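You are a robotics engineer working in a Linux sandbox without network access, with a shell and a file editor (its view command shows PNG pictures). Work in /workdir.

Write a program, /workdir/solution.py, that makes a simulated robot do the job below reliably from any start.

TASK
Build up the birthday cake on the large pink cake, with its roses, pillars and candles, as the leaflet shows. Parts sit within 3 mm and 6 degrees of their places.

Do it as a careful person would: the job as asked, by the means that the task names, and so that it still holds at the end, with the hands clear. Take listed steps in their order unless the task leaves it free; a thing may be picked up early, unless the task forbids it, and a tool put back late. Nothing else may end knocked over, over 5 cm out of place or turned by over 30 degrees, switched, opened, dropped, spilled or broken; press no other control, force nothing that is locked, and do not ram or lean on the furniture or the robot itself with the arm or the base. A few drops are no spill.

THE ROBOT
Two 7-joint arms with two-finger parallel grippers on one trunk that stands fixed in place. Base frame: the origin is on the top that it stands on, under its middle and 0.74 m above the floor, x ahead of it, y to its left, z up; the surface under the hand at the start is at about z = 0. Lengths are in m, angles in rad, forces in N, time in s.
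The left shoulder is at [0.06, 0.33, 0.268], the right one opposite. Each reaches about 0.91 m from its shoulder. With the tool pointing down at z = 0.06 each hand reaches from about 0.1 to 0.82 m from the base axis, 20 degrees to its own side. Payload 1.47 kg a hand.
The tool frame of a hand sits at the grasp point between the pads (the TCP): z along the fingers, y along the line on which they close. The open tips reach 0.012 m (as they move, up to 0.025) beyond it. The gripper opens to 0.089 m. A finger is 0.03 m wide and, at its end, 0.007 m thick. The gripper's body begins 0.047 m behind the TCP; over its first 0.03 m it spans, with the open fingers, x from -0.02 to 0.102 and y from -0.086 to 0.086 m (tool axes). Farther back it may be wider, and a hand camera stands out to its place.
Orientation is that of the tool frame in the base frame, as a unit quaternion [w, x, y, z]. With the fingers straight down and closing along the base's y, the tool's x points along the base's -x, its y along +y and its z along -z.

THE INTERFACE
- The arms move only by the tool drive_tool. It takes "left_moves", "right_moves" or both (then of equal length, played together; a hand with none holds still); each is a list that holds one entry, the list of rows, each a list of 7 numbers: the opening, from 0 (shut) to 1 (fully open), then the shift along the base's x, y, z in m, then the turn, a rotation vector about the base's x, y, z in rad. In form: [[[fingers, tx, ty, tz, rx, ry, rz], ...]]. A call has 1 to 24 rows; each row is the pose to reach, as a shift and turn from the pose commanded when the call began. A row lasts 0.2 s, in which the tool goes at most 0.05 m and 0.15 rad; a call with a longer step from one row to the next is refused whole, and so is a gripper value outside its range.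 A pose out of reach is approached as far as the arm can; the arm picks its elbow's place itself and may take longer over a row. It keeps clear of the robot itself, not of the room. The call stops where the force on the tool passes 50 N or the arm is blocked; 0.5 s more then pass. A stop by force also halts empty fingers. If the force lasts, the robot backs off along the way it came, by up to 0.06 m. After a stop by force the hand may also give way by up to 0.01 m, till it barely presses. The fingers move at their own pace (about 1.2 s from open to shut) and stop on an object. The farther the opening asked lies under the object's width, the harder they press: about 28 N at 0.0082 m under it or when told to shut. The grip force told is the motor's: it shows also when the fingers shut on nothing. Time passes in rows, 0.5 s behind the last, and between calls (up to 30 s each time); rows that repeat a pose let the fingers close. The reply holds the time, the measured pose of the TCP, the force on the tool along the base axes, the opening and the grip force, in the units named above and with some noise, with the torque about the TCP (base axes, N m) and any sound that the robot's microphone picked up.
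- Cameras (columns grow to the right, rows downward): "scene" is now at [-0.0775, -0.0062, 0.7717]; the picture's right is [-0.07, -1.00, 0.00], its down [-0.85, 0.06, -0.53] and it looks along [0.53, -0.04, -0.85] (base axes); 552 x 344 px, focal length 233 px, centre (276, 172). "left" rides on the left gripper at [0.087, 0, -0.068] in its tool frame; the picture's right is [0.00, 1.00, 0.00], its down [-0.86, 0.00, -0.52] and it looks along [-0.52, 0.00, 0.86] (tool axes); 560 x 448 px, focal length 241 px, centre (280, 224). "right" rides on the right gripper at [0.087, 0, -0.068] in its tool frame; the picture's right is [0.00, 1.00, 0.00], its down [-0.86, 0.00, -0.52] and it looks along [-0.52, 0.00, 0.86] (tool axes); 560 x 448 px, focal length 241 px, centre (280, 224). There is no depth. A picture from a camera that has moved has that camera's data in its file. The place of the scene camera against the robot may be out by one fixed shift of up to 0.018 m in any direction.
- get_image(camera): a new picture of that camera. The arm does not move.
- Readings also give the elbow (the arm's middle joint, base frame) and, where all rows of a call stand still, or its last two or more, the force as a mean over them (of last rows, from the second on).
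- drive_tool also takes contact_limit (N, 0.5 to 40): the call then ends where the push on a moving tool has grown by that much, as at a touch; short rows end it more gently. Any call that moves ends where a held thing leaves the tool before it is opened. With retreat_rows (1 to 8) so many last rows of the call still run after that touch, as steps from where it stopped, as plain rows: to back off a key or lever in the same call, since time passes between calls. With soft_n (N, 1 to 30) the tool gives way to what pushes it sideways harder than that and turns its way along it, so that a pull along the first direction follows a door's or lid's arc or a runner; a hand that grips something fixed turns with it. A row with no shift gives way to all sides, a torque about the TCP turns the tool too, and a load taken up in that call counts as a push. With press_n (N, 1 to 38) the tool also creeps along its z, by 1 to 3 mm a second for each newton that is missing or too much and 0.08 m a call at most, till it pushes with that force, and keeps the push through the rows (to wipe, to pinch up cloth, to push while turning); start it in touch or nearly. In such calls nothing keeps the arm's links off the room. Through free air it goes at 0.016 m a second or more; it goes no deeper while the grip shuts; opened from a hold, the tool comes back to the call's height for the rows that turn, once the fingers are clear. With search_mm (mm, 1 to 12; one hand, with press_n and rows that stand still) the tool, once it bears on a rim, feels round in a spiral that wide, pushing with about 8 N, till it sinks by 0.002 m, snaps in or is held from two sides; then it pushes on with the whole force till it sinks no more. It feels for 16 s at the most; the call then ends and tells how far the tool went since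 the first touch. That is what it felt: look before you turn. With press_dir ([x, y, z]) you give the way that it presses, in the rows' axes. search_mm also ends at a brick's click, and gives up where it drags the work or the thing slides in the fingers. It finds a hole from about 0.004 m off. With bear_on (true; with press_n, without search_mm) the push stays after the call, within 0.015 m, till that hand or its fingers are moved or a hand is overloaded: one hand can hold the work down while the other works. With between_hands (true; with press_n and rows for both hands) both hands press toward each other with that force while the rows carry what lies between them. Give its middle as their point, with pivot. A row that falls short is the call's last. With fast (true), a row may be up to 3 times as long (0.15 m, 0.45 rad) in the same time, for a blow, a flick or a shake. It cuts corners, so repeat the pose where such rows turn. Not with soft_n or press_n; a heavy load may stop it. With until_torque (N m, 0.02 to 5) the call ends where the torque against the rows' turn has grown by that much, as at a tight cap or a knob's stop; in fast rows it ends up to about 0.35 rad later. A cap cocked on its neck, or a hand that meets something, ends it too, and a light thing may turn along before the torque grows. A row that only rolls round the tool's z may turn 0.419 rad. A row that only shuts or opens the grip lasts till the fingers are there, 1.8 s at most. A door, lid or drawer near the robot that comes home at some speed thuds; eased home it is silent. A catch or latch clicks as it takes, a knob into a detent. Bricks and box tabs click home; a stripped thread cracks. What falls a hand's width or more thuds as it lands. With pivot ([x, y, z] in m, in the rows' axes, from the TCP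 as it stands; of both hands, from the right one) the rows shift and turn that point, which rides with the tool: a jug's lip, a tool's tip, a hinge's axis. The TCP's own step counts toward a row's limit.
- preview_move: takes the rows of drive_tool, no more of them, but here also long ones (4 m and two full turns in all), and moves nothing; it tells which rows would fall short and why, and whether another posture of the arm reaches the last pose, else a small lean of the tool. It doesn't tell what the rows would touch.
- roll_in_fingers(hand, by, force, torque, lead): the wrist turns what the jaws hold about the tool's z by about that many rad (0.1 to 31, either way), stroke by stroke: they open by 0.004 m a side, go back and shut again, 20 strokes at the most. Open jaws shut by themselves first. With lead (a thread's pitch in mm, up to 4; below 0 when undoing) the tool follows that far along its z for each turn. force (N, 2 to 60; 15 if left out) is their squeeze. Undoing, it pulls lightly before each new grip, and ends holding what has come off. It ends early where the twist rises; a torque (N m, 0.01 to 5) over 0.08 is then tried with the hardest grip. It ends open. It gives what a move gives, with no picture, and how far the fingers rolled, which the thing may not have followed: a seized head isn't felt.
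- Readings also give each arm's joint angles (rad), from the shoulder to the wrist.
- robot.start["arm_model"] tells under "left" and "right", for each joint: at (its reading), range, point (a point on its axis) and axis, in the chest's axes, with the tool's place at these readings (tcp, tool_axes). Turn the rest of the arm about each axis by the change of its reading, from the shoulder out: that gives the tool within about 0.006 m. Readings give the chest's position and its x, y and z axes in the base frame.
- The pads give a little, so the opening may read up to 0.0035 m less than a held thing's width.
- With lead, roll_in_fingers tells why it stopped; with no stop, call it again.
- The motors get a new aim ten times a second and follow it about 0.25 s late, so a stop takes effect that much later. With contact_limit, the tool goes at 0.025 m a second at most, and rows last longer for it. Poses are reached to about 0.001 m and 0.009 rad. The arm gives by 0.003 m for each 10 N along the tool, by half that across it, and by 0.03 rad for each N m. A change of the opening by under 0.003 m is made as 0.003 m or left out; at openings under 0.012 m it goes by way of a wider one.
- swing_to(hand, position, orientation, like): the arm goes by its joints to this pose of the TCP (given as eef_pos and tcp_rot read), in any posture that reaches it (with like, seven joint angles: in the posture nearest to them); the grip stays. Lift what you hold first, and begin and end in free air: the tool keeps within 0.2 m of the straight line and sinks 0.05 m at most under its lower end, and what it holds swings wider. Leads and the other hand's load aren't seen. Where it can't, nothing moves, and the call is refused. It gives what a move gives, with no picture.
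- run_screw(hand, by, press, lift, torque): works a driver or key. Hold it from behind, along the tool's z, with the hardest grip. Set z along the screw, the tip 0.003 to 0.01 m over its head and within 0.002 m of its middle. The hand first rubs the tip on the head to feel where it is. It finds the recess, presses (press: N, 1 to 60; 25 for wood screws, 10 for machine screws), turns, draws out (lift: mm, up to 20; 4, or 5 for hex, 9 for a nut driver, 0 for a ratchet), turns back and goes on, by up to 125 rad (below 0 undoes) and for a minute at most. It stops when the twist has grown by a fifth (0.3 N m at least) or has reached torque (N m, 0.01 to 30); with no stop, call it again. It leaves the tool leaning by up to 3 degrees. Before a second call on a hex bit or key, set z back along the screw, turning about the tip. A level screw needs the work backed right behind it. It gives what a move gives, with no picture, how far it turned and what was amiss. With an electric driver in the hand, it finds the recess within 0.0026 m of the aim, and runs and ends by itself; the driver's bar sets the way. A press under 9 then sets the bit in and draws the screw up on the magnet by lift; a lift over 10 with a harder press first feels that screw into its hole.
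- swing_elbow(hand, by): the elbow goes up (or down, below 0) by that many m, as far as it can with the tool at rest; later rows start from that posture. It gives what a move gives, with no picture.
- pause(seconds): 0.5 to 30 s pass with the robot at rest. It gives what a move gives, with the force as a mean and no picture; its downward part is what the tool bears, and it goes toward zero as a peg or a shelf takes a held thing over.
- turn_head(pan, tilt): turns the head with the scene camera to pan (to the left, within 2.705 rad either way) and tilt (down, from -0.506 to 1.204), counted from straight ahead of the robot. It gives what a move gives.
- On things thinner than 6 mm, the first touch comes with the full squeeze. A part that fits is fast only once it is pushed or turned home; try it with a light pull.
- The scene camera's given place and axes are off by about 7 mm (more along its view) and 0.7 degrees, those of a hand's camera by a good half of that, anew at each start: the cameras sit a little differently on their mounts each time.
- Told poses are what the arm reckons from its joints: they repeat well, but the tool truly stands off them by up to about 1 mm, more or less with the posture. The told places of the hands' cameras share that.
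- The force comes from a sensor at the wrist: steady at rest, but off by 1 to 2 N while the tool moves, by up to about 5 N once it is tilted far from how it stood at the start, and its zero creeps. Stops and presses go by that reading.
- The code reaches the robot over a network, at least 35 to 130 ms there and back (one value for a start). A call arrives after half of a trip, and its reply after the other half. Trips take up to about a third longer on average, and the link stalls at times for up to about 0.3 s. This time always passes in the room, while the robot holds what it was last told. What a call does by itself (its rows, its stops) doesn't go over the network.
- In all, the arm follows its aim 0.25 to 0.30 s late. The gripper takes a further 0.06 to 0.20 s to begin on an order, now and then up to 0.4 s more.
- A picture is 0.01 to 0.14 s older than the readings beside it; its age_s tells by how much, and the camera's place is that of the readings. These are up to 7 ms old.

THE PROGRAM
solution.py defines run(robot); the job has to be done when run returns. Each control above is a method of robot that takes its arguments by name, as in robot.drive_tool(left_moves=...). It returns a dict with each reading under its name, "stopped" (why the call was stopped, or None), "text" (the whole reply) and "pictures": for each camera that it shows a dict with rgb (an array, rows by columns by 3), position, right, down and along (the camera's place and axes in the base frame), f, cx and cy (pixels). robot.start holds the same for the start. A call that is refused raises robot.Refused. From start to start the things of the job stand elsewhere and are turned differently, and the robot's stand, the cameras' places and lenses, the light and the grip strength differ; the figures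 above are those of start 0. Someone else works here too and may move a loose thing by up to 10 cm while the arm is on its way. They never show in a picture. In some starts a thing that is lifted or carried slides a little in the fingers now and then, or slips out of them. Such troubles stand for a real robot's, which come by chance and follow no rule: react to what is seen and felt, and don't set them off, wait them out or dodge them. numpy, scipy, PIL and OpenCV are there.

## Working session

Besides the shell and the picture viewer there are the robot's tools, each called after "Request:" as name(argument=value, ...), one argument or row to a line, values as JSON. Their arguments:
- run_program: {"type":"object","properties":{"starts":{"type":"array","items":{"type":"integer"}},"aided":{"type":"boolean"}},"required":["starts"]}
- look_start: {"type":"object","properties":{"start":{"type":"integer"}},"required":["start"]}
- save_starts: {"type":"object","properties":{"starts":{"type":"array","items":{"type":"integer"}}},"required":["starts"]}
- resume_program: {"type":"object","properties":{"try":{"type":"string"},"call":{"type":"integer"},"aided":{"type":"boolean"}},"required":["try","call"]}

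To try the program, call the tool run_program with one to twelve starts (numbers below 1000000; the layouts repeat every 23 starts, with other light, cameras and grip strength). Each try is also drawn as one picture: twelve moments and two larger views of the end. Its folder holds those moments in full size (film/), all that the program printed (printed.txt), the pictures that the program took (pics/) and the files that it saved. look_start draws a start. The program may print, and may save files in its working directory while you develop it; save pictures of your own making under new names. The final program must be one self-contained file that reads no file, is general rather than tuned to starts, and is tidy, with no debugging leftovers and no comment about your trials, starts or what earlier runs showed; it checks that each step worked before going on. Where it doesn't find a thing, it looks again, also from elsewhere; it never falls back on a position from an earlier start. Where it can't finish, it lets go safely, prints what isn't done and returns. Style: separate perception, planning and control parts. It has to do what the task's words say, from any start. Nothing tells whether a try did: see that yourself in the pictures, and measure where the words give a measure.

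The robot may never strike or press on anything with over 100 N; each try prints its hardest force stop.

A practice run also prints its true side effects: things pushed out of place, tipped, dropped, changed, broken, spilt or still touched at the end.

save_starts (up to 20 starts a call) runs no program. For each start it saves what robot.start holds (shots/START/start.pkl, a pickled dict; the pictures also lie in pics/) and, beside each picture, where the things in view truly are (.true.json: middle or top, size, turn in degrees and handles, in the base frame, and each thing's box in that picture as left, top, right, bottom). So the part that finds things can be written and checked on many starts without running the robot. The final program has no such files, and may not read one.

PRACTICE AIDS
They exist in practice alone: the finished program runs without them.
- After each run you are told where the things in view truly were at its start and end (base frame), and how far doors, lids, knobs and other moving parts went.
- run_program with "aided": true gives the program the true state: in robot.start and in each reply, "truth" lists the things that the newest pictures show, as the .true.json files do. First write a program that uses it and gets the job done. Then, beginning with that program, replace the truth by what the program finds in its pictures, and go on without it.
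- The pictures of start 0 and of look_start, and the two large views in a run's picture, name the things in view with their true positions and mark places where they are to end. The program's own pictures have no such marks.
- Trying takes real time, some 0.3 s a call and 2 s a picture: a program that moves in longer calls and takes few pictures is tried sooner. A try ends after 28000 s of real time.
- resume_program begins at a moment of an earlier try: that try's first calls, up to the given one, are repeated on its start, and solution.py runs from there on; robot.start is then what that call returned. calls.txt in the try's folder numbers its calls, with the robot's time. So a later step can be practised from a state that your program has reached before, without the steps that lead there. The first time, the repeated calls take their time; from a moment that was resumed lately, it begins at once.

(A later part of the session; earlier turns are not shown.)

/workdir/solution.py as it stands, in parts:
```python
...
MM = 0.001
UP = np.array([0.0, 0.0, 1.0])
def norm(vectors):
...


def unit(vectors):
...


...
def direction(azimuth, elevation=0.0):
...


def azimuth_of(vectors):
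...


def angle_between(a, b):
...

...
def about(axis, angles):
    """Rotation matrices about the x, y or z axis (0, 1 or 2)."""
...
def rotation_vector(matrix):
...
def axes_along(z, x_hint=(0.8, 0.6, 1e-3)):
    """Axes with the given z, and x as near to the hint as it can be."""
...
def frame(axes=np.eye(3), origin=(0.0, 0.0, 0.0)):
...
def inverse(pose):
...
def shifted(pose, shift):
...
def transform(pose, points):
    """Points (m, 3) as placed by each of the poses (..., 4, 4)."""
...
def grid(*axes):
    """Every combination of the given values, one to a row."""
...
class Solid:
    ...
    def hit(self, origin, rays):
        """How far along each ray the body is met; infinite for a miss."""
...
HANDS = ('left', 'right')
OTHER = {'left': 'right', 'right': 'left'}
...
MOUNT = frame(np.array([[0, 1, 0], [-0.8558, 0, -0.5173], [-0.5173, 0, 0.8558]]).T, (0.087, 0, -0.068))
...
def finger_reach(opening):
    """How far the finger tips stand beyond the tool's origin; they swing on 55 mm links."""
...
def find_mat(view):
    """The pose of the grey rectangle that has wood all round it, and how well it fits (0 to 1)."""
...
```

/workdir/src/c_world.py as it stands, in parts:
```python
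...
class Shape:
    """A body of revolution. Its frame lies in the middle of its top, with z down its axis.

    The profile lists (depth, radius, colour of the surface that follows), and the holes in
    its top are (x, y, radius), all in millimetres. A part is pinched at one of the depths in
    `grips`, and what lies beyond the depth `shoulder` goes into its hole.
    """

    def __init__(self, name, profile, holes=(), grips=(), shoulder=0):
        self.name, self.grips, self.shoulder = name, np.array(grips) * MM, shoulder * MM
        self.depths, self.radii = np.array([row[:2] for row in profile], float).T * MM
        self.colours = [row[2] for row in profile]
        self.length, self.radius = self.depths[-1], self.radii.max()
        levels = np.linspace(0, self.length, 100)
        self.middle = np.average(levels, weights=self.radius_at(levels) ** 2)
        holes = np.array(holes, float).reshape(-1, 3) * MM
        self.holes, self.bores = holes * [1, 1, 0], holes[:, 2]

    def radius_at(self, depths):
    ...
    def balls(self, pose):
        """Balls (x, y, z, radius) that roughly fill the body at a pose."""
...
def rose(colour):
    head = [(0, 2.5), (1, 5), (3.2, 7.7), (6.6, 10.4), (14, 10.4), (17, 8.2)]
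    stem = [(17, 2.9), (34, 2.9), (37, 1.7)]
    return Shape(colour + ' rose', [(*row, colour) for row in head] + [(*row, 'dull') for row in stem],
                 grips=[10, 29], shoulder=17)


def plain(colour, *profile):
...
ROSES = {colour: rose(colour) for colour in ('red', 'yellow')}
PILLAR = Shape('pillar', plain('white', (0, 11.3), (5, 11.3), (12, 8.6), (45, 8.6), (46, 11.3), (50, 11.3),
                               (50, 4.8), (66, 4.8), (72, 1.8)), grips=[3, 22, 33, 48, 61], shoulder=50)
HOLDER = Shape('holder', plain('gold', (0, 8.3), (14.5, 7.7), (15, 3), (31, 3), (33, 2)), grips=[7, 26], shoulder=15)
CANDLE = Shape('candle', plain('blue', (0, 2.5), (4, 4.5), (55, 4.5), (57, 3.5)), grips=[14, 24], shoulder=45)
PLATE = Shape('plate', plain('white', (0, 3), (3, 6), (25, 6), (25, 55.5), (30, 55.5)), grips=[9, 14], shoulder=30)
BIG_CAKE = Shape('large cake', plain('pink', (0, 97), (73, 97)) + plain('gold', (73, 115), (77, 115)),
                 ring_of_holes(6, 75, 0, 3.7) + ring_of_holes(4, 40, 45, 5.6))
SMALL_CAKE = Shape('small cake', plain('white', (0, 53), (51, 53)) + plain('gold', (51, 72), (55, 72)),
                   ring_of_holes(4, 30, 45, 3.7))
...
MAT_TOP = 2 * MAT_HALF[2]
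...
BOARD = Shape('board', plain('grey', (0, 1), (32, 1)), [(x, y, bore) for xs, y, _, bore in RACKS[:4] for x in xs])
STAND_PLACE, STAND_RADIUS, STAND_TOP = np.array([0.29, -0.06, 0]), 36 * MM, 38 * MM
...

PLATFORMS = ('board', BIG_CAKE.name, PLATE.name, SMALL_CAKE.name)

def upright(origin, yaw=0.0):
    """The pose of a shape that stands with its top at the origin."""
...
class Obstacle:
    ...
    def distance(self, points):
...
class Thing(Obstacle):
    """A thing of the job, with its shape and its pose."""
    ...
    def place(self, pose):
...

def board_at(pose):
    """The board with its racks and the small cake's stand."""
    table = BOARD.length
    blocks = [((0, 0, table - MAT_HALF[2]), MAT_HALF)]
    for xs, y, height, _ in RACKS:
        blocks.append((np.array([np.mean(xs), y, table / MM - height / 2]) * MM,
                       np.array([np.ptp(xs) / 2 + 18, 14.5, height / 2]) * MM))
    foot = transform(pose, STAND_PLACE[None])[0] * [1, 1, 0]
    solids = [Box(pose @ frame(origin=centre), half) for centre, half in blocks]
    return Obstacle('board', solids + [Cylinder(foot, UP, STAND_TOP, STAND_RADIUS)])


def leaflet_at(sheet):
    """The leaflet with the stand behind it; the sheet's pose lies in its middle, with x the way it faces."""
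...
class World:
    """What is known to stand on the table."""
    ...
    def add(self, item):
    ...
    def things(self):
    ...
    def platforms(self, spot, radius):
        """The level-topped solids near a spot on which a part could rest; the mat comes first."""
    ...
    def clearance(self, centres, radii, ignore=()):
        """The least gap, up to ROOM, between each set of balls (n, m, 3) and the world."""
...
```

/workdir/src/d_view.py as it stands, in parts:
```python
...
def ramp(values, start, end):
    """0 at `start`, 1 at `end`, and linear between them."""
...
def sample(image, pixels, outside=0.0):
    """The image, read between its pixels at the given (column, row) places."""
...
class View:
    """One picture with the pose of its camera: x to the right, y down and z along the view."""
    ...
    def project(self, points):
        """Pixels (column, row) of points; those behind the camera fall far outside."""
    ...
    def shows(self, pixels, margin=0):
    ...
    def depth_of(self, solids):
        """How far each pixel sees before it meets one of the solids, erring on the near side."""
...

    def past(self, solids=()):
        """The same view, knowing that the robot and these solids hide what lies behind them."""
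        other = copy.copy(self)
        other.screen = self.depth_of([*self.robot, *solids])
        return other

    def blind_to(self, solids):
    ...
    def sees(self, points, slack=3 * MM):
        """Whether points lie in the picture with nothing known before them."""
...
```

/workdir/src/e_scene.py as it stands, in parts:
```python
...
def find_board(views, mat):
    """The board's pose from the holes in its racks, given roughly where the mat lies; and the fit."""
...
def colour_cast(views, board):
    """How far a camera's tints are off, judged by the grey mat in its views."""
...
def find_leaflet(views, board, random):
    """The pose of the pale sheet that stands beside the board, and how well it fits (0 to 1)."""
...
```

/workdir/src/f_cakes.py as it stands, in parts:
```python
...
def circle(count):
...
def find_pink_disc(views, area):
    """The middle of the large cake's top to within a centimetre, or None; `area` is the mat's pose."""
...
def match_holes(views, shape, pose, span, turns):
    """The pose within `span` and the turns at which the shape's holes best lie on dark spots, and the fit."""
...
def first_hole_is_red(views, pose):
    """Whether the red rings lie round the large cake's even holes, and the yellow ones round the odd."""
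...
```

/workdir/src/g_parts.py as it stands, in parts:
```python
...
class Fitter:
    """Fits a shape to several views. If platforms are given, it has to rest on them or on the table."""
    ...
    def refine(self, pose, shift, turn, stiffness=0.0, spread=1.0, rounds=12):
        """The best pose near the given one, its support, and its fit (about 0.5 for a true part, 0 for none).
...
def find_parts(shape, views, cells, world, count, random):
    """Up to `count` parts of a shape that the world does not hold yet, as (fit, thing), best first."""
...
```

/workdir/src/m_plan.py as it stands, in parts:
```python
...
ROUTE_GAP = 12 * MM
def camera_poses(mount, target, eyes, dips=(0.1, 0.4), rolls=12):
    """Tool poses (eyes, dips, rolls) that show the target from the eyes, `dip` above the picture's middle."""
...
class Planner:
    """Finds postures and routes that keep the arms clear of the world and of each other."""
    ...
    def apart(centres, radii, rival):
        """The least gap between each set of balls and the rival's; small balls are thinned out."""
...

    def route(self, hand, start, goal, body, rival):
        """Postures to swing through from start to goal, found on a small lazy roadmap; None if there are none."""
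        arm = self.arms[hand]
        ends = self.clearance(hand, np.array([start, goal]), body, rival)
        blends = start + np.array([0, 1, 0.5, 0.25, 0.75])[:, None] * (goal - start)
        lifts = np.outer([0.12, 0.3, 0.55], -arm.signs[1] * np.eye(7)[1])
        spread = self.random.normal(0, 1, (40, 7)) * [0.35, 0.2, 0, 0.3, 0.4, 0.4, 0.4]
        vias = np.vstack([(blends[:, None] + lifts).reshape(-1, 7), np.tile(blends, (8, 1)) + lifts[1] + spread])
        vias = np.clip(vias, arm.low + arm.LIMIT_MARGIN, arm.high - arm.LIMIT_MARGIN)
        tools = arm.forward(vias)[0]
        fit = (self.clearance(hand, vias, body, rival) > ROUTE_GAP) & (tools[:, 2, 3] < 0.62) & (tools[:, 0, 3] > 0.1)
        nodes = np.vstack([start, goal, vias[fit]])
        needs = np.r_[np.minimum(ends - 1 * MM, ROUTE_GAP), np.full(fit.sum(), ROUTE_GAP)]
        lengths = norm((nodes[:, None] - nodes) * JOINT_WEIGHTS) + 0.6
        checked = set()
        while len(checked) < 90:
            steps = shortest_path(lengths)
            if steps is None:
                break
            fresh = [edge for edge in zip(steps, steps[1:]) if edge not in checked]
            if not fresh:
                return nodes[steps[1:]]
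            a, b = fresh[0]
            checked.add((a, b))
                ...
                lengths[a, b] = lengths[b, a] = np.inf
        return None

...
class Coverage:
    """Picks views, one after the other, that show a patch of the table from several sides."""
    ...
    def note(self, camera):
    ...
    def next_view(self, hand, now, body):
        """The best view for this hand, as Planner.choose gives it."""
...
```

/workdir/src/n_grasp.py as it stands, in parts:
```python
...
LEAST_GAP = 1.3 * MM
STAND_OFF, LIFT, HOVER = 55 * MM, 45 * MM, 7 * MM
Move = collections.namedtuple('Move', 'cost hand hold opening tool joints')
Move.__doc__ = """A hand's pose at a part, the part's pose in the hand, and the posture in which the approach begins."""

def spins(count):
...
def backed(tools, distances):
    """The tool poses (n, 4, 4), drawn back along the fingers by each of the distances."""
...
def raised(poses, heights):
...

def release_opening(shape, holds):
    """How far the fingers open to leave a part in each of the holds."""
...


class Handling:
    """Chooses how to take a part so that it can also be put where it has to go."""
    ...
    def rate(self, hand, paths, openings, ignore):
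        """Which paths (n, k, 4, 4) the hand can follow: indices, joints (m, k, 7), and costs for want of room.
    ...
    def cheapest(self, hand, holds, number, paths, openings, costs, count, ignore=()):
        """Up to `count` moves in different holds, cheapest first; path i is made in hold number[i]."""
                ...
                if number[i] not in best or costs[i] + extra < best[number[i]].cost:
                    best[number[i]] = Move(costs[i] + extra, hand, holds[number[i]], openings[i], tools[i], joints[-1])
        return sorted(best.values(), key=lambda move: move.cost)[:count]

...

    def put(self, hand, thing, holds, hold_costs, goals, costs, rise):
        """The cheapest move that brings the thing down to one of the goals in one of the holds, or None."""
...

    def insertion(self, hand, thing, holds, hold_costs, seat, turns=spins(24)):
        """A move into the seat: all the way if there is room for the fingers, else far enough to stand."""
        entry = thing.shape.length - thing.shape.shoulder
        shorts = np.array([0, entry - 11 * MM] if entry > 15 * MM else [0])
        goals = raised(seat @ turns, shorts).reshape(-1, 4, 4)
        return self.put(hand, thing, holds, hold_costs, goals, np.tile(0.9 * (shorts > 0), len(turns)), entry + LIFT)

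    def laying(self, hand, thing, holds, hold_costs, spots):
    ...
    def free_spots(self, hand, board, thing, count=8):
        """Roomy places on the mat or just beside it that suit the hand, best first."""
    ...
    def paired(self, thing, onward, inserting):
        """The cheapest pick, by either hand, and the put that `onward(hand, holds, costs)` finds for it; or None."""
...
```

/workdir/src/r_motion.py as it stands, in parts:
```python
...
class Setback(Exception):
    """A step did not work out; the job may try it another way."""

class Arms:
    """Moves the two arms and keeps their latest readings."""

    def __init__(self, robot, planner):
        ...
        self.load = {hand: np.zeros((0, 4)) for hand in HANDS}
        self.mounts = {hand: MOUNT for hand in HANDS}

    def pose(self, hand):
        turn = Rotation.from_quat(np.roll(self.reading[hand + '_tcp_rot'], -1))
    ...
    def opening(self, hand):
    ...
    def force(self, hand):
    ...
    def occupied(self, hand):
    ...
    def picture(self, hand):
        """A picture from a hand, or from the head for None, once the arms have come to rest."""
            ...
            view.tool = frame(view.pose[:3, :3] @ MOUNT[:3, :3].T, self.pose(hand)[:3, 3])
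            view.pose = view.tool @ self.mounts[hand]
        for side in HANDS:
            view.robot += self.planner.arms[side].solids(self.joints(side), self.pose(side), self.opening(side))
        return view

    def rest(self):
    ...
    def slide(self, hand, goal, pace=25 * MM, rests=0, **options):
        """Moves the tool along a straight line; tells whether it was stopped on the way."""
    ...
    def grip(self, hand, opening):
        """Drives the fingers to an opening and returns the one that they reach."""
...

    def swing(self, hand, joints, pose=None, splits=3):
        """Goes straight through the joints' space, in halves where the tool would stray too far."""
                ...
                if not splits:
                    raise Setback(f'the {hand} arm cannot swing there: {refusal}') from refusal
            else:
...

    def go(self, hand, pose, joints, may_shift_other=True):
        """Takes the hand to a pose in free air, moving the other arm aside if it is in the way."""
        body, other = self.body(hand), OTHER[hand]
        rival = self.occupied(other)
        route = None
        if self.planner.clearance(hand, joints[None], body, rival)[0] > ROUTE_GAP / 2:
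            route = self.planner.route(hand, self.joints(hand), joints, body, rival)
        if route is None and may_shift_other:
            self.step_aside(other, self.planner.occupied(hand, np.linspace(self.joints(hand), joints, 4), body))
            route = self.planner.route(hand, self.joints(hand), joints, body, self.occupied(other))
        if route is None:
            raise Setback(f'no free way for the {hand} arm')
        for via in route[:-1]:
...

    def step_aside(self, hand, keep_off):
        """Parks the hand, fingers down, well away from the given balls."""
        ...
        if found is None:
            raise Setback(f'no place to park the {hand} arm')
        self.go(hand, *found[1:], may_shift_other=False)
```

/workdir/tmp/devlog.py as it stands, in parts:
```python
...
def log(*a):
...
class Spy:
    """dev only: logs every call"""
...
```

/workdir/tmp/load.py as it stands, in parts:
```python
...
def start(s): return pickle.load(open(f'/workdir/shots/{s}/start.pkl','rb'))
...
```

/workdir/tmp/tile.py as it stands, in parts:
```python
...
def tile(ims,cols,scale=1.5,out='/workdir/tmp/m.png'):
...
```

```bash
cd /workdir; grep -n -A14 "grip 0.0 0.02" runs/006_start0/printed.txt | cut -c1-130 | sed -n 1,40p; echo ....; grep -E "rel|press|push|stop" runs/007_start0/printed.txt | cut -c1-170 | sed -n 1,50p
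```

```text
5:grip 0.0 0.0216 27.3 None
6-  rel [0.4196, -0.187, 0.2102] [0.1, -0.1, -0.1] [0.03, 0.02, 0.0] 0.0216 27.9 {}
7-move right [ 0.45 -0.1   0.33] err [ -5.7 -14.4 -19.9] 0.271 stopped in row 11 (right hand): the arm was blocked; the commanded 
8-move right [0.451 0.141 0.355] err [  -9.1 -165.3  -13.2] 0.175 stopped in row 4 (right hand): the arm was blocked (upper arm on
9-move right [ 0.45 -0.1   0.33] err [-13.1  66.5  27.3] 0.161 stopped in row 2 (right hand): the arm was blocked (upper arm on so
10-move right [ 0.435 -0.089  0.185] err [ 1.7 30.6 96.4] 0.767 stopped in row 7 (right hand): the arm was blocked (upper arm on s
11-move right [ 0.435 -0.089  0.139] err [ -0.2  25.7 117.5] 0.61 stopped in row 3 (right hand): the arm was blocked (upper arm on
12-  rel [0.4348, -0.0632, 0.2546] [-0.1, 0.0, 0.1] [0.0, -0.01, 0.0] 0.0216 28.0 {'hardest press of base, trunk or arm so far': '
13-  rel [0.435, -0.0628, 0.2524] [-0.5, 0.0, 0.3] [0.0, -0.07, 0.0] 0.0216 27.8 {'hardest press of base, trunk or arm so far': '6
14-  rel [0.435, -0.063, 0.2515] [-0.1, 0.0, 0.0] [0.0, -0.02, 0.01] 0.0216 27.9 {'hardest press of base, trunk or arm so far': '6
15-  rel [0.4347, -0.0628, 0.2494] [-0.2, 0.0, -0.1] [0.0, -0.03, 0.0] 0.0216 27.6 {'hardest press of base, trunk or arm so far': 
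16-  rel [0.4348, -0.0626, 0.2473] [0.0, -0.1, 0.1] [0.01, 0.0, 0.01] 0.0216 28.1 {'the right upper arm leant on something, up to 
17-  rel [0.4355, -0.0625, 0.246] [0.0, -0.1, 0.1] [0.02, 0.0, 0.0] 0.0216 27.9 {'the right upper arm leant on something, up to 9 
18-  rel [0.4347, -0.0633, 0.2441] [-0.2, 0.2, 0.3] [-0.03, -0.02, 0.0] 0.0216 27.8 {'the right upper arm leant on something, up t
19-  rel [0.4346, -0.0631, 0.2427] [-0.1, 0.2, 0.1] [-0.03, -0.02, 0.0] 0.0216 27.5 {'the right upper arm leant on something, up t
....
  rel [0.4197, -0.187, 0.2783] [-0.1, 0.2, -0.3] [-0.03, -0.02, -0.01] 0.0216 28.3 {}
  rel [0.4353, -0.0889, 0.135] [-0.1, 0.0, 0.3] [0.0, -0.02, 0.0] 0.0216 27.9 {}
  rel [0.4352, -0.0888, 0.1327] [-0.1, 0.0, 0.3] [0.01, -0.01, 0.0] 0.0216 28.2 {}
  rel [0.4354, -0.0888, 0.1309] [-0.2, -0.1, 0.2] [0.02, -0.03, 0.0] 0.0216 27.8 {}
  rel [0.4355, -0.0887, 0.1287] [-0.1, 0.0, 0.3] [0.0, -0.02, 0.01] 0.0216 27.6 {}
  rel [0.4356, -0.0887, 0.1266] [-0.1, 0.2, 0.1] [-0.02, -0.02, 0.0] 0.0216 27.8 {}
  rel [0.4357, -0.0887, 0.1247] [0.0, 0.1, 0.1] [-0.01, 0.0, 0.0] 0.0216 27.8 {}
  rel [0.4354, -0.0887, 0.1236] [0.3, 0.0, 0.1] [0.0, 0.04, 0.0] 0.0216 28.0 {}
  rel [0.4355, -0.0889, 0.1215] [0.0, 0.1, 0.2] [-0.01, 0.0, 0.0] 0.0216 28.0 {}
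  rel [0.4354, -0.0887, 0.1195] [0.1, 0.1, 0.2] [-0.02, 0.01, 0.01] 0.0216 28.0 {}
  rel [0.4355, -0.0888, 0.117] [-0.1, -0.1, 0.0] [0.01, -0.02, 0.0] 0.0216 27.7 {}
  rel [0.4354, -0.0887, 0.1152] [-0.1, -0.1, 0.5] [0.04, -0.02, 0.0] 0.0216 27.6 {}
  rel [0.4355, -0.0885, 0.1151] [-2.1, -1.1, 6.3] [0.03, 0.05, 0.02] 0.0216 28.1 {}
  rel [0.4354, -0.0887, 0.1127] [-3.0, -1.5, 8.0] [-0.02, 0.06, 0.01] 0.0216 28.7 {}
  rel [0.435, -0.0887, 0.1116] [-3.5, -2.0, 11.0] [-0.02, 0.09, 0.0] 0.0216 28.1 {}
  rel [0.4353, -0.0885, 0.11] [-1.3, -0.6, 6.6] [-0.03, 0.05, 0.01] 0.0216 28.1 {}
  rel [0.4353, -0.0884, 0.1075] [0.1, 0.4, 4.2] [-0.07, -0.01, -0.03] 0.0212 28.0 {}
  rel [0.4351, -0.089, 0.2551] [-0.3, 0.1, -0.1] [-0.01, -0.05, 0.01] 0.04 0.1 {}
  rel [0.6785, -0.3936, 0.3037] [-0.1, -0.1, 0.2] [0.02, -0.03, 0.0] 0.0224 28.3 {}
  rel [0.455, -0.0562, 0.1701] [-0.2, -0.1, 0.4] [0.01, -0.03, 0.01] 0.0224 27.7 {}
  rel [0.4549, -0.056, 0.1681] [-0.2, 0.1, 0.4] [-0.01, -0.03, 0.0] 0.0224 27.5 {}
  rel [0.4551, -0.056, 0.1661] [0.6, -0.5, 0.6] [0.0, -0.02, 0.0] 0.0224 27.7 {}
  rel [0.4551, -0.0563, 0.1639] [0.1, -0.4, 0.3] [-0.01, -0.04, 0.01] 0.0224 27.6 {}
  rel [0.4552, -0.0561, 0.1617] [0.1, -0.2, 0.1] [-0.01, -0.02, 0.0] 0.0224 28.2 {}
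  rel [0.4554, -0.0562, 0.1594] [-0.1, -0.1, 0.0] [0.0, -0.04, 0.0] 0.0224 28.1 {}
  rel [0.4553, -0.0561, 0.1585] [0.0, -0.2, 0.4] [0.01, -0.02, 0.0] 0.0224 27.9 {}
  rel [0.4553, -0.056, 0.1564] [0.0, -0.1, 0.0] [0.01, -0.02, 0.01] 0.0224 27.7 {}
  rel [0.4555, -0.0559, 0.1541] [-0.1, -0.1, 0.4] [0.0, -0.04, 0.0] 0.0224 28.3 {}
  rel [0.4554, -0.0563, 0.1522] [0.0, -0.2, 0.3] [0.01, -0.01, 0.0] 0.0224 28.0 {}
  rel [0.4552, -0.0563, 0.1501] [0.1, -0.1, 0.1] [0.0, -0.01, 0.0] 0.0224 27.5 {}
  rel [0.4555, -0.0562, 0.1489] [-0.1, -0.5, 3.3] [-0.04, 0.03, 0.02] 0.0224 27.7 {}
  rel [0.4554, -0.0561, 0.1484] [0.2, -1.1, 5.6] [-0.05, 0.0, 0.02] 0.0224 27.6 {}
  rel [0.4549, -0.0561, 0.1448] [0.0, -0.9, 4.1] [-0.05, 0.07, 0.03] 0.0224 27.6 {}
  rel [0.4551, -0.0559, 0.1435] [0.3, -0.4, 4.4] [0.0, -0.04, 0.02] 0.0224 27.4 {}
  rel [0.4552, -0.0559, 0.142] [-0.4, -0.6, 7.1] [0.0, 0.01, 0.05] 0.0216 28.1 {}
  rel [0.4549, -0.0556, 0.2902] [0.2, -0.2, 0.4] [0.03, 0.03, 0.01] 0.04 0.0 {}
```

```bash
cd /workdir; python3 - <<'EOF'
p='src/c_world.py'; s=open(p).read()
s=s.replace('''    `grips`, and what lies beyond the depth `shoulder` goes into its hole.
    """

    def __init__(self, name, profile, holes=(), grips=(), shoulder=0):
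        self.name, self.grips, self.shoulder = name, np.array(grips) * MM, shoulder * MM
''','''    `grips`, and its lowest end goes into its seat by the length `entry`.
    """

    def __init__(self, name, profile, holes=(), grips=(), entry=0):
        self.name, self.grips, self.entry = name, np.array(grips) * MM, entry * MM
''')
s=s.replace("grips=[10, 29], shoulder=17","grips=[10, 29], entry=20").replace("61], shoulder=50","61], entry=22").replace("grips=[7, 26], shoulder=15","grips=[7, 26], entry=18")
s=s.replace("grips=[14, 24], shoulder=45","grips=[14, 24], entry=12").replace("grips=[9, 14], shoulder=30)","grips=[9, 14], entry=9)\nFOOT = Shape('foot', plain('white', (0, 5), (5, 4.6), (9, 2.5)))")
s=s.replace('''PLATFORMS = (''','''FEET = BIG_CAKE.holes[6:] + UP * PLATE.length
PLATFORMS = (''')
s=s.replace('''def board_at(pose):''','''class Seat:
    """The place of a part: its top lies `height` above the top of the host, over one of its holes or its middle."""

    def __init__(self, shape, host, hole, height):
        self.shape, self.host, self.hole, self.part = shape, host, hole, None
        self.place = frame(origin=(0 if hole is None else host.shape.holes[hole]) - UP * height * MM)

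    @property
    def pose(self):
        return self.host.pose @ self.place

    @property
    def mouth(self):
        """Where the part's lowest end goes in."""
        return self.pose[:3, 3] - UP * (self.shape.length - self.shape.entry * (self.shape is not PLATE))


def seats_of(cake, small):
    """The seats of all parts, in the leaflet's steps."""
    return [[Seat(ROSES[('red', 'yellow')[hole % 2]], cake, hole, 17) for hole in range(6)],
            [Seat(PILLAR, cake, hole, 50) for hole in range(6, 10)],
            [Seat(PLATE, cake, None, 80)],
            [Seat(SMALL_CAKE, cake, None, 110)],
            [Seat(HOLDER, small, hole, 15) for hole in range(4)],
            [Seat(CANDLE, small, hole, 60) for hole in range(4)]]


def board_at(pose):''')
open(p,'w').write(s)

p='src/d_view.py'; s=open(p).read()
s=s.replace('''    def past(self, solids=()):
        """The same view, knowing that the robot and these solids hide what lies behind them."""
        other = copy.copy(self)
        other.screen = self.depth_of([*self.robot, *solids])
        return other
''','''    def past(self, solids=(), slack=0.0):
        """The same view, knowing that the robot and these solids hide what lies over `slack` behind them."""
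        other = copy.copy(self)
        other.screen = self.depth_of([*self.robot, *solids]) + slack
        return other

    def moved(self, shift):
        other = copy.copy(self)
        other.pose = shifted(self.pose, shift)
        return other
''')
open(p,'w').write(s)

p='src/m_plan.py'; s=open(p).read()
s=s.replace('''    def route(self, hand, start''','''    def viewpoint(self, hand, mount, points, blockers, earlier, ranges, elevations, now, body, rival):
        """A view of the points past the blockers, from another side than the earlier eyes; as `choose` gives it."""
        target = points.mean(0)
        azimuth, elevation, span = grid(np.arange(24) * np.pi / 12, elevations, ranges).T
        ways = direction(azimuth, elevation)
        eyes = target + ways * span[:, None]
        near = [solid for solid in blockers if solid.distance(target) < max(ranges)]
        hidden = np.mean([np.min([solid.hit(point, unit(eyes - point)) for solid in near], 0) < span for point in points], 0)
        costs = 8 * hidden + 10 * (span - ranges[0]) + np.abs(elevation - elevations[0])
        for eye in earlier:
            costs += 3 * ramp(np.abs(ways @ unit(eye - target)), 0.3, 1) ** 2
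        poses = camera_poses(mount, target, eyes, (0.15, 0.45))
        costs = np.broadcast_to(costs[:, None, None], poses.shape[:3])
        return self.choose(hand, poses.reshape(-1, 4, 4), costs.ravel(), now, body, rival, tries=1500)

    def route(self, hand, start''')
open(p,'w').write(s)

p='src/n_grasp.py'; s=open(p).read()
s=s.replace("STAND_OFF, LIFT, HOVER = 55 * MM, 45 * MM, 7 * MM","STAND_OFF, LIFT, HOVER = 55 * MM, 45 * MM, 20 * MM")
s=s.replace('''and the posture in which the approach begins."""''','''and the postures from there back to free air."""''')
s=s.replace("openings[i], tools[i], joints[-1])","openings[i], tools[i], joints)")
s=s.replace('''    def insertion(self, hand, thing, holds, hold_costs, seat, turns=spins(24)):
        """A move into the seat: all the way if there is room for the fingers, else far enough to stand."""
        entry = thing.shape.length - thing.shape.shoulder
        shorts = np.array([0, entry - 11 * MM] if entry > 15 * MM else [0])
        goals = raised(seat @ turns, shorts).reshape(-1, 4, 4)
        return self.put(hand, thing, holds, hold_costs, goals, np.tile(0.9 * (shorts > 0), len(turns)), entry + LIFT)
''','''    def insertion(self, hand, thing, holds, hold_costs, seat, now=None):
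        """A move into the seat: all the way if there is room for the fingers, else far enough to stand.

        If the thing's pose is given as `now`, it is turned about its axis as little as may be.
        """
        entry, count = thing.shape.entry, 4 if thing.shape is PLATE else 24
        goals = seat.pose @ spins(count)
        if now is not None and thing.shape is not PLATE:
            goals = frame(axes_along(-UP, now[:3, 0]), seat.pose[:3, 3]) @ spins(count)
        costs = np.zeros(count) if now is None else 1.5 * np.sqrt(angle_between(goals[:, :3, 0], now[:3, 0] * [1, 1, 0]))
        shorts = np.array([0, entry - 11 * MM] if entry > 15 * MM else [0])
        costs = np.add.outer(costs, 0.9 * (shorts > 0)).ravel()
        return self.put(hand, thing, holds, hold_costs, raised(goals, shorts).reshape(-1, 4, 4), costs, entry + LIFT)

    def tamping(self, thing, seat):
        """A move that sets the shut fingers of either hand on top of a part in its seat, or None."""
        holds = frame(about(1, np.radians([0, 20, -20])), UP * finger_reach(0))
        number, spin = grid(range(len(holds)), range(24)).T
        paths = raised((seat.pose @ spins(24))[spin] @ inverse(holds)[number], [0, LIFT / 3, LIFT])
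        moves = [move for hand in HANDS
                 for move in self.cheapest(hand, holds, number, paths, np.zeros(len(paths)), 2.0 * (number > 0), 1, [thing])]
        return min(moves, key=lambda move: move.cost, default=None)
''')
open(p,'w').write(s)

p='src/r_motion.py'; s=open(p).read()
s=s.replace('''        self.mounts = {hand: MOUNT for hand in HANDS}
''','''        self.mounts = {hand: MOUNT for hand in HANDS}
        self.casts = {hand: np.zeros(3, np.float32) for hand in HANDS}
''')
s=s.replace('''            view.pose = view.tool @ self.mounts[hand]
''','''            view.pose = view.tool @ self.mounts[hand]
            view.tints -= self.casts[hand]
''')
s=s.replace('''    def swing(self, hand, joints, pose=None''','''    def press(self, hand, height, most):
        """Pushes the tool down to a height, making up for the arm's give, with about `most` newtons at most.

        It ends unloaded, and returns by how much it stayed above that height.
        """
        idle, give = self.force(hand)[2], 0.0
        for _ in range(4):
            spare = most - (self.force(hand)[2] - idle)
            goal = shifted(self.pose(hand), UP * (height - self.pose(hand)[2, 3]))
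            stopped = self.slide(hand, goal, 1.5 * MM, 2, contact_limit=float(np.clip(spare, 3, 30)))
            short = self.pose(hand)[2, 3] - height
            give = 0.0 if stopped else give + short
            if stopped or short < 0.4 * MM or self.force(hand)[2] - idle > most - 2:
                break
        if give > 0.5 * MM:
            self.slide(hand, shifted(self.pose(hand), UP * min(give, 5 * MM)))
        return short

    def swing(self, hand, joints, pose=None''')
s=s.replace('''    def go(self, hand, pose, joints, may_shift_other=True):
        """Takes the hand to a pose in free air, moving the other arm aside if it is in the way."""
        body, other = self.body(hand), OTHER[hand]
        rival = self.occupied(other)
        route = None
        if self.planner.clearance(hand, joints[None], body, rival)[0] > ROUTE_GAP / 2:
            route = self.planner.route(hand, self.joints(hand), joints, body, rival)
        if route is None and may_shift_other:
            self.step_aside(other, self.planner.occupied(hand, np.linspace(self.joints(hand), joints, 4), body))
''','''    def go(self, hand, pose, track, may_shift_other=True):
        """Takes the hand to a pose in free air, moving the other arm aside if it is in the way.

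        `track` is the posture for that pose, or several that the hand is about to take, ending with that one.
        """
        body, other, track = self.body(hand), OTHER[hand], np.atleast_2d(track)
        rival, joints, route = self.occupied(other), track[-1], None
        if self.planner.apart(*self.planner.arms[hand].balls(track, body), rival).min() > ROUTE_GAP:
            route = self.planner.route(hand, self.joints(hand), joints, body, rival)
        if route is None and may_shift_other:
            way = np.vstack([track, np.linspace(self.joints(hand), joints, 4)])
            self.step_aside(other, self.planner.occupied(hand, way, body))
''')
open(p,'w').write(s)
EOF
cat > src/h_marks.py <<'EOF'
# ======================================================================================
# Perception: a part over its seat
# ======================================================================================

class Landmarks:
    """The free holes of a cake and the parts on it; those near the focus count most."""

    def __init__(self, cake, holes, parts, focus):
        self.centres, self.bores, self.parts, self.focus = cake.holes()[holes], cake.shape.bores[holes], parts, focus

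    def weight(self, point):
        return 1 / (1 + (norm(point - self.focus) / 0.045) ** 2)

    def evidence(self, view, motions):
        """How well the view bears out each motion (n, 4, 4) of the cake, and how much of the marks it shows."""
        total, shown = np.zeros(len(motions)), 0.0
        width = max(0.6 * MM, 0.9 * norm(view.eye - self.focus) / view.focal)
        for centre, bore in zip(self.centres, self.bores):
            rings = centre + np.array([bore - width, bore + width])[:, None, None] * circle(24)
            seen = view.sees(transform(motions, rings[1])) * self.weight(centre) / 24
            inner, outer = (sample(view.tints, view.project(transform(motions, ring)))[..., 0] for ring in rings)
            total += (np.sqrt(np.clip(1 - np.exp(inner - outer), 0, 0.6)) * seen).sum(1) - 0.15 * seen.sum(1)
            shown += seen.sum(1).mean()
        for part in self.parts:
            poses, weight = motions @ part.pose, 0.4 * self.weight(part.middle)
            support, seen = outline_of(part.shape).evidence(view, poses[:, :3, 3], poses[:, :3, 2], 1.0)
            total, shown = total + weight * support, shown + weight * seen.mean()
        return total, shown

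    def offset(self, view, span=5 * MM):
        """How far, across the line of sight, the marks show from where they should; and the fit (0 to 1)."""
        across, shift = axes_along(self.focus - view.eye)[:, :2], np.zeros(3)
        for half in (span, 1.2 * MM):
            shifts = shift + grid(*[np.linspace(-half, half, 13)] * 2) @ across.T
            total, shown = self.evidence(view, frame(origin=shifts))
            weights = np.maximum(total - total.max() + 0.08 * abs(total.max()), 0) + 1e-12
            shift = shifts[total.argmax()] if half == span else weights @ shifts / weights.sum()
        return shift, total.max() / (shown + 0.1)


def common_shift(views, offsets, focus):
    """The level shift of a cake that best explains the offsets seen in the views."""
    across = np.vstack([axes_along(focus - view.eye)[:, :2].T for view in views])
    seen = np.sum(across * np.repeat(offsets, 2, 0), 1)
    return np.r_[np.linalg.solve(across[:, :2].T @ across[:, :2] + 0.05 * np.eye(2), across[:, :2].T @ seen), 0]


def fit_held(shape, views, pose, random):
    """The pose of a part that is pinched across its y axis and may have slid, and the fit."""
    fitter = Fitter(shape, views, random)
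    slid = fitter.refine(pose, 4 * MM, (0.25, 0.05), 0.02, spread=1.8, rounds=8)[0]
    found = [fitter.refine(start, 1.2 * MM, (0.07, 0.03), 0.01) for start in (pose, slid)]
    pose, _, fit = max(found, key=lambda entry: entry[1])
    return pose, fit


def turn_to_feet(views, plate):
    """The plate's pose, turned about its axis so that its feet lie where they show; and the fit."""
    turns = np.radians(np.arange(-45, 45, 0.5))
    tops = transform(plate @ frame(about(2, turns)), FEET).reshape(-1, 3)
    axes = np.tile(plate[:3, 2], (len(tops), 1))
    total, seen = np.sum([outline_of(FOOT).evidence(view, tops, axes, 1.0) for view in views], 0).reshape(2, -1, 4).sum(2)
    fits = ndimage.gaussian_filter1d(total / (seen + 0.5), 1.5, mode='wrap')
    return plate @ frame(about(2, turns[fits.argmax()])), fits.max() - np.median(fits)


EOF
cat > src/s_scout.py <<'EOF'
# ======================================================================================
# Control: looking
# ======================================================================================

PARTS = {PLATE: 1, ROSES['red']: 3, ROSES['yellow']: 3, CANDLE: 4, PILLAR: 4, HOLDER: 4}
FAINT_FIT, CLEAR_FIT, MARKS_FIT = 0.18, 0.25, 0.2
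SEARCHED_HALF = np.array([0.56, 0.30])


class Scout:
    """Takes the cameras to where they can see, and keeps the world up to date."""

    def __init__(self, arms):
        self.arms, self.planner, self.world = arms, arms.planner, arms.planner.world
        self.random = self.planner.random
        self.mat = self.board = self.cake = self.small = None
        self.seats = []

    def look_from(self, options, may_shift_other=True):
        """Takes a picture from the cheapest of the hands' options that can be reached."""
        for hand in sorted((hand for hand in options if options[hand]), key=lambda hand: options[hand][0]):
            try:
                self.arms.go(hand, *options[hand][1:], may_shift_other)
                return self.arms.picture(hand)
            except NoWay:
                continue
        raise Setback('no way to a place to look from')

    def look_at(self, hands, points, blockers, earlier, ranges, elevations, rival=None):
        """A picture of the points; the other arm stays put if its balls are given as the rival."""
        options = {hand: self.planner.viewpoint(hand, self.arms.mounts[hand], points, blockers, [view.eye for view in earlier],
                                                ranges, elevations, self.arms.joints(hand), self.arms.body(hand), rival)
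                   for hand in hands}
        return self.look_from(options, rival is None)

    def sweep(self, centre, half, heights):
        """Yields pictures, without end, that together show a patch of the table from many sides."""
        points = self.cells(centre, half - 0.03, [MAT_TOP], half.min() / 7).reshape(-1, 3)
        points = points[np.min([norm((points - arm.shoulder)[:, :2]) for arm in self.planner.arms.values()], 0) > 0.1]
        tall = [solid for item in self.world.items if item.summit > 0.07 for solid in item.solids]
        coverage = Coverage(self.planner, self.arms.mounts, points, heights, tall)
        while True:
            view = self.look_from({hand: coverage.next_view(hand, self.arms.joints(hand), self.arms.body(hand)) for hand in HANDS})
            coverage.note(view.pose)
            yield view

    def cells(self, centre, half, heights, step):
        """A grid (x, y, z, 3) of points round a place, lined up with the mat."""
        sides = [np.arange(-extent, extent, step) for extent in half]
        points = transform(frame(self.mat[:3, :3], centre * [1, 1, 0]), grid(*sides, heights))
        return points.reshape(*map(len, sides), len(heights), 3)

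    def survey(self):
        """Finds everything on the table, and where the cameras sit on the hands."""
        self.find_table()
        sweep = self.sweep(self.mat[:3, 3], SEARCHED_HALF, (0.34, 0.45))
        views = list(itertools.islice(sweep, 10))
        views += self.calibrate(views, sweep)
        self.find_furniture(views)
        for _ in range(3):
            cells = self.cells(self.board[:3, 3], SEARCHED_HALF, np.arange(1, 14) * 5 * MM, 5 * MM)
            if not sum(self.add_parts(shape, views, cells) for shape in PARTS):
                return
            views += itertools.islice(sweep, 3)

    def find_table(self):
        """Finds the grey mat with the head, which looks round if it does not show."""
        self.mat, fit = find_mat(View(self.arms.robot.start['pictures']['scene']))
        for pan in (0.0, 0.4, -0.4):
            if fit > 0.3:
                return
            for hand in HANDS:
                self.arms.step_aside(hand)
            self.arms.robot.turn_head(pan=pan, tilt=1.0)
            self.mat, fit = find_mat(self.arms.picture(None))
        raise Setback('the board was not found')

    def calibrate(self, views, sweep):
        """Finds the large cake and the cameras' mounts, and returns the pictures taken for that."""
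        recent, taken = views, []
        for _ in range(3):
            top = find_pink_disc([view.past() for view in recent], self.mat)
            if top is not None:
                fresh = [self.look_down(hand, top, side) for hand in HANDS for side in (-1, 0, 1)]
                pose, mounts, agreeing = calibrate([view.past() for view in recent + fresh], top)
                taken += fresh
                if agreeing > 0.75:
                    break
            recent = list(itertools.islice(sweep, 6))
            taken += recent
        else:
            raise Setback('the large cake was not found')
        self.arms.mounts.update(mounts)
        for view in views + taken:
            view.pose = view.tool @ mounts[view.hand]
        if not first_hole_is_red([view.past() for view in fresh], pose):
            pose = pose @ frame(about(2, np.pi))
        self.cake = self.world.add(Thing(BIG_CAKE, pose))
        return taken

    def look_down(self, hand, target, side):
        """A picture from above and to one side, with the picture's right turned that way."""
        azimuth = azimuth_of(target - self.planner.arms[hand].shoulder) + 1.7 * side
        offsets = grid(*[np.arange(-2, 3) * 0.02] * 2, [0, 0.04, 0.1, 0.16])
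        eyes = target + direction(azimuth) * (0.12 if side else 0.03) + UP * 0.25 + offsets
        poses = camera_poses(self.arms.mounts[hand], target, eyes)
        costs = 8 * norm(offsets)[:, None, None] + 2 * angle_between(poses[..., :3, 0], direction(azimuth))
        return self.look_from({hand: self.planner.choose(hand, poses.reshape(-1, 4, 4), costs.ravel(),
                                                         self.arms.joints(hand), self.arms.body(hand))})

    def find_furniture(self, views):
        """Finds the board, the leaflet and the small cake, and with that frees the arms to go low."""
        seen = [view.past(self.cake.solids) for view in views]
        self.board, fit = find_board(seen, self.mat)
        if fit < 0.12:
            raise Setback('the racks were not found')
        for hand in HANDS:
            self.arms.casts[hand] = colour_cast([view for view in seen if view.hand == hand], self.board).astype(np.float32)
        for view in views:
            view.tints -= self.arms.casts[view.hand]
        self.world.items.insert(0, board_at(self.board))
        sheet, fit = find_leaflet(seen, self.board, self.random)
        if fit > 0.15:
            self.world.add(leaflet_at(sheet))
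        stand = transform(self.board, STAND_PLACE[None])[0] * [1, 1, 0] + UP * (STAND_TOP + SMALL_CAKE.length)
        pose, fit = match_holes(seen, SMALL_CAKE, upright(stand), 0.02, np.radians(np.arange(90)))
        self.small = self.world.add(Thing(SMALL_CAKE, pose))
        self.seats = seats_of(self.cake, self.small)
        self.world.floor = 0.0

    def add_parts(self, shape, views, cells, least=FAINT_FIT):
        """Adds those parts of a shape that the world lacks and the views show; returns how many it still lacks."""
        lacking = PARTS[shape] - sum(thing.shape is shape for thing in self.world.things())
        found = find_parts(shape, views, cells, self.world, lacking, self.random)[:lacking] if lacking else []
        return lacking - len([self.world.add(thing) for fit, thing in found if fit > least])

    def placed(self):
        return [seat for step in self.seats for seat in step if seat.part]

    def loose(self, shape):
        placed = [seat.part for seat in self.placed()]
        return [thing for thing in self.world.things() if thing.shape is shape and thing not in placed]

    def inspect(self, thing):
        """Looks at a loose part from two sides and corrects its pose; returns the views. A part that is gone is forgotten."""
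        shape, views = thing.shape, []
        points = thing.top + np.outer(np.linspace(0, 0.7 * shape.length, 4), thing.axis) + UP * min(shape.radius, 5 * MM)
        for _ in range(2):
            views.append(self.look_at(HANDS, points, self.world.solids([thing]), views,
                                      0.14 + 1.2 * shape.radius + np.array([0, 0.04, 0.09]), [0.85, 0.65, 1.1, 1.35]))
        self.world.items.remove(thing)
        cells = self.cells(thing.middle, np.full(2, 0.02 + shape.radius), thing.middle[2] + np.arange(-5, 6) * 4 * MM, 4 * MM)
        found = find_parts(shape, views, cells, self.world, 0, self.random)
        if not found or found[0][0] < CLEAR_FIT:
            raise Lost(shape, thing.middle)
        self.world.add(thing).place(found[0][1].pose)
        return views

    def check(self, thing, views):
        """Corrects a loose part's pose with the help of the last view, in which it has to show."""
        views = [view.past(self.world.solids([thing])) for view in views]
        support, seen = Fitter(thing.shape, views[-1:], self.random).refine(thing.pose, 1.5 * MM, 0.05, 0.02, rounds=5)[1:]
        if seen < FAINT_FIT and views[-1].sees(thing.middle, thing.shape.radius):
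            self.world.items.remove(thing)
            raise Lost(thing.shape, thing.middle)
        fitter = Fitter(thing.shape, views, self.random, self.world.platforms(thing.middle, 0.08))
        level, plumb = abs(thing.axis[2]) < 1e-6, abs(thing.axis[2]) > 1 - 1e-6
        thing.place(fitter.refine(thing.pose, 1.2 * MM, 0 if plumb else (0 if level else 0.06, 0.06), 0.02)[0])

    def search(self, shape, spot):
        """Looks for a missing part round the spot, and then all over the table."""
        heights = np.arange(1, max(thing.summit for thing in self.world.things()) / 5 / MM + 6) * 5 * MM
        for centre, half, eye_heights, counts in ((spot, np.full(2, 0.17), (0.24, 0.36), (3, 2)),
                                                  (self.board[:3, 3], SEARCHED_HALF + 0.1, (0.3, 0.45), (8, 4, 4))):
            sweep, views = self.sweep(centre, half, eye_heights), []
            for count in counts:
                views += itertools.islice(sweep, count)
                if not self.add_parts(shape, views, self.cells(centre, half, heights, 5 * MM), CLEAR_FIT):
                    return

    def landmarks(self, seat):
        """The marks by which the seat is found."""
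        filled = [other for other in self.placed() if other.host is seat.host]
        holes = sorted(set(range(len(seat.host.shape.holes))) - {other.hole for other in filled})
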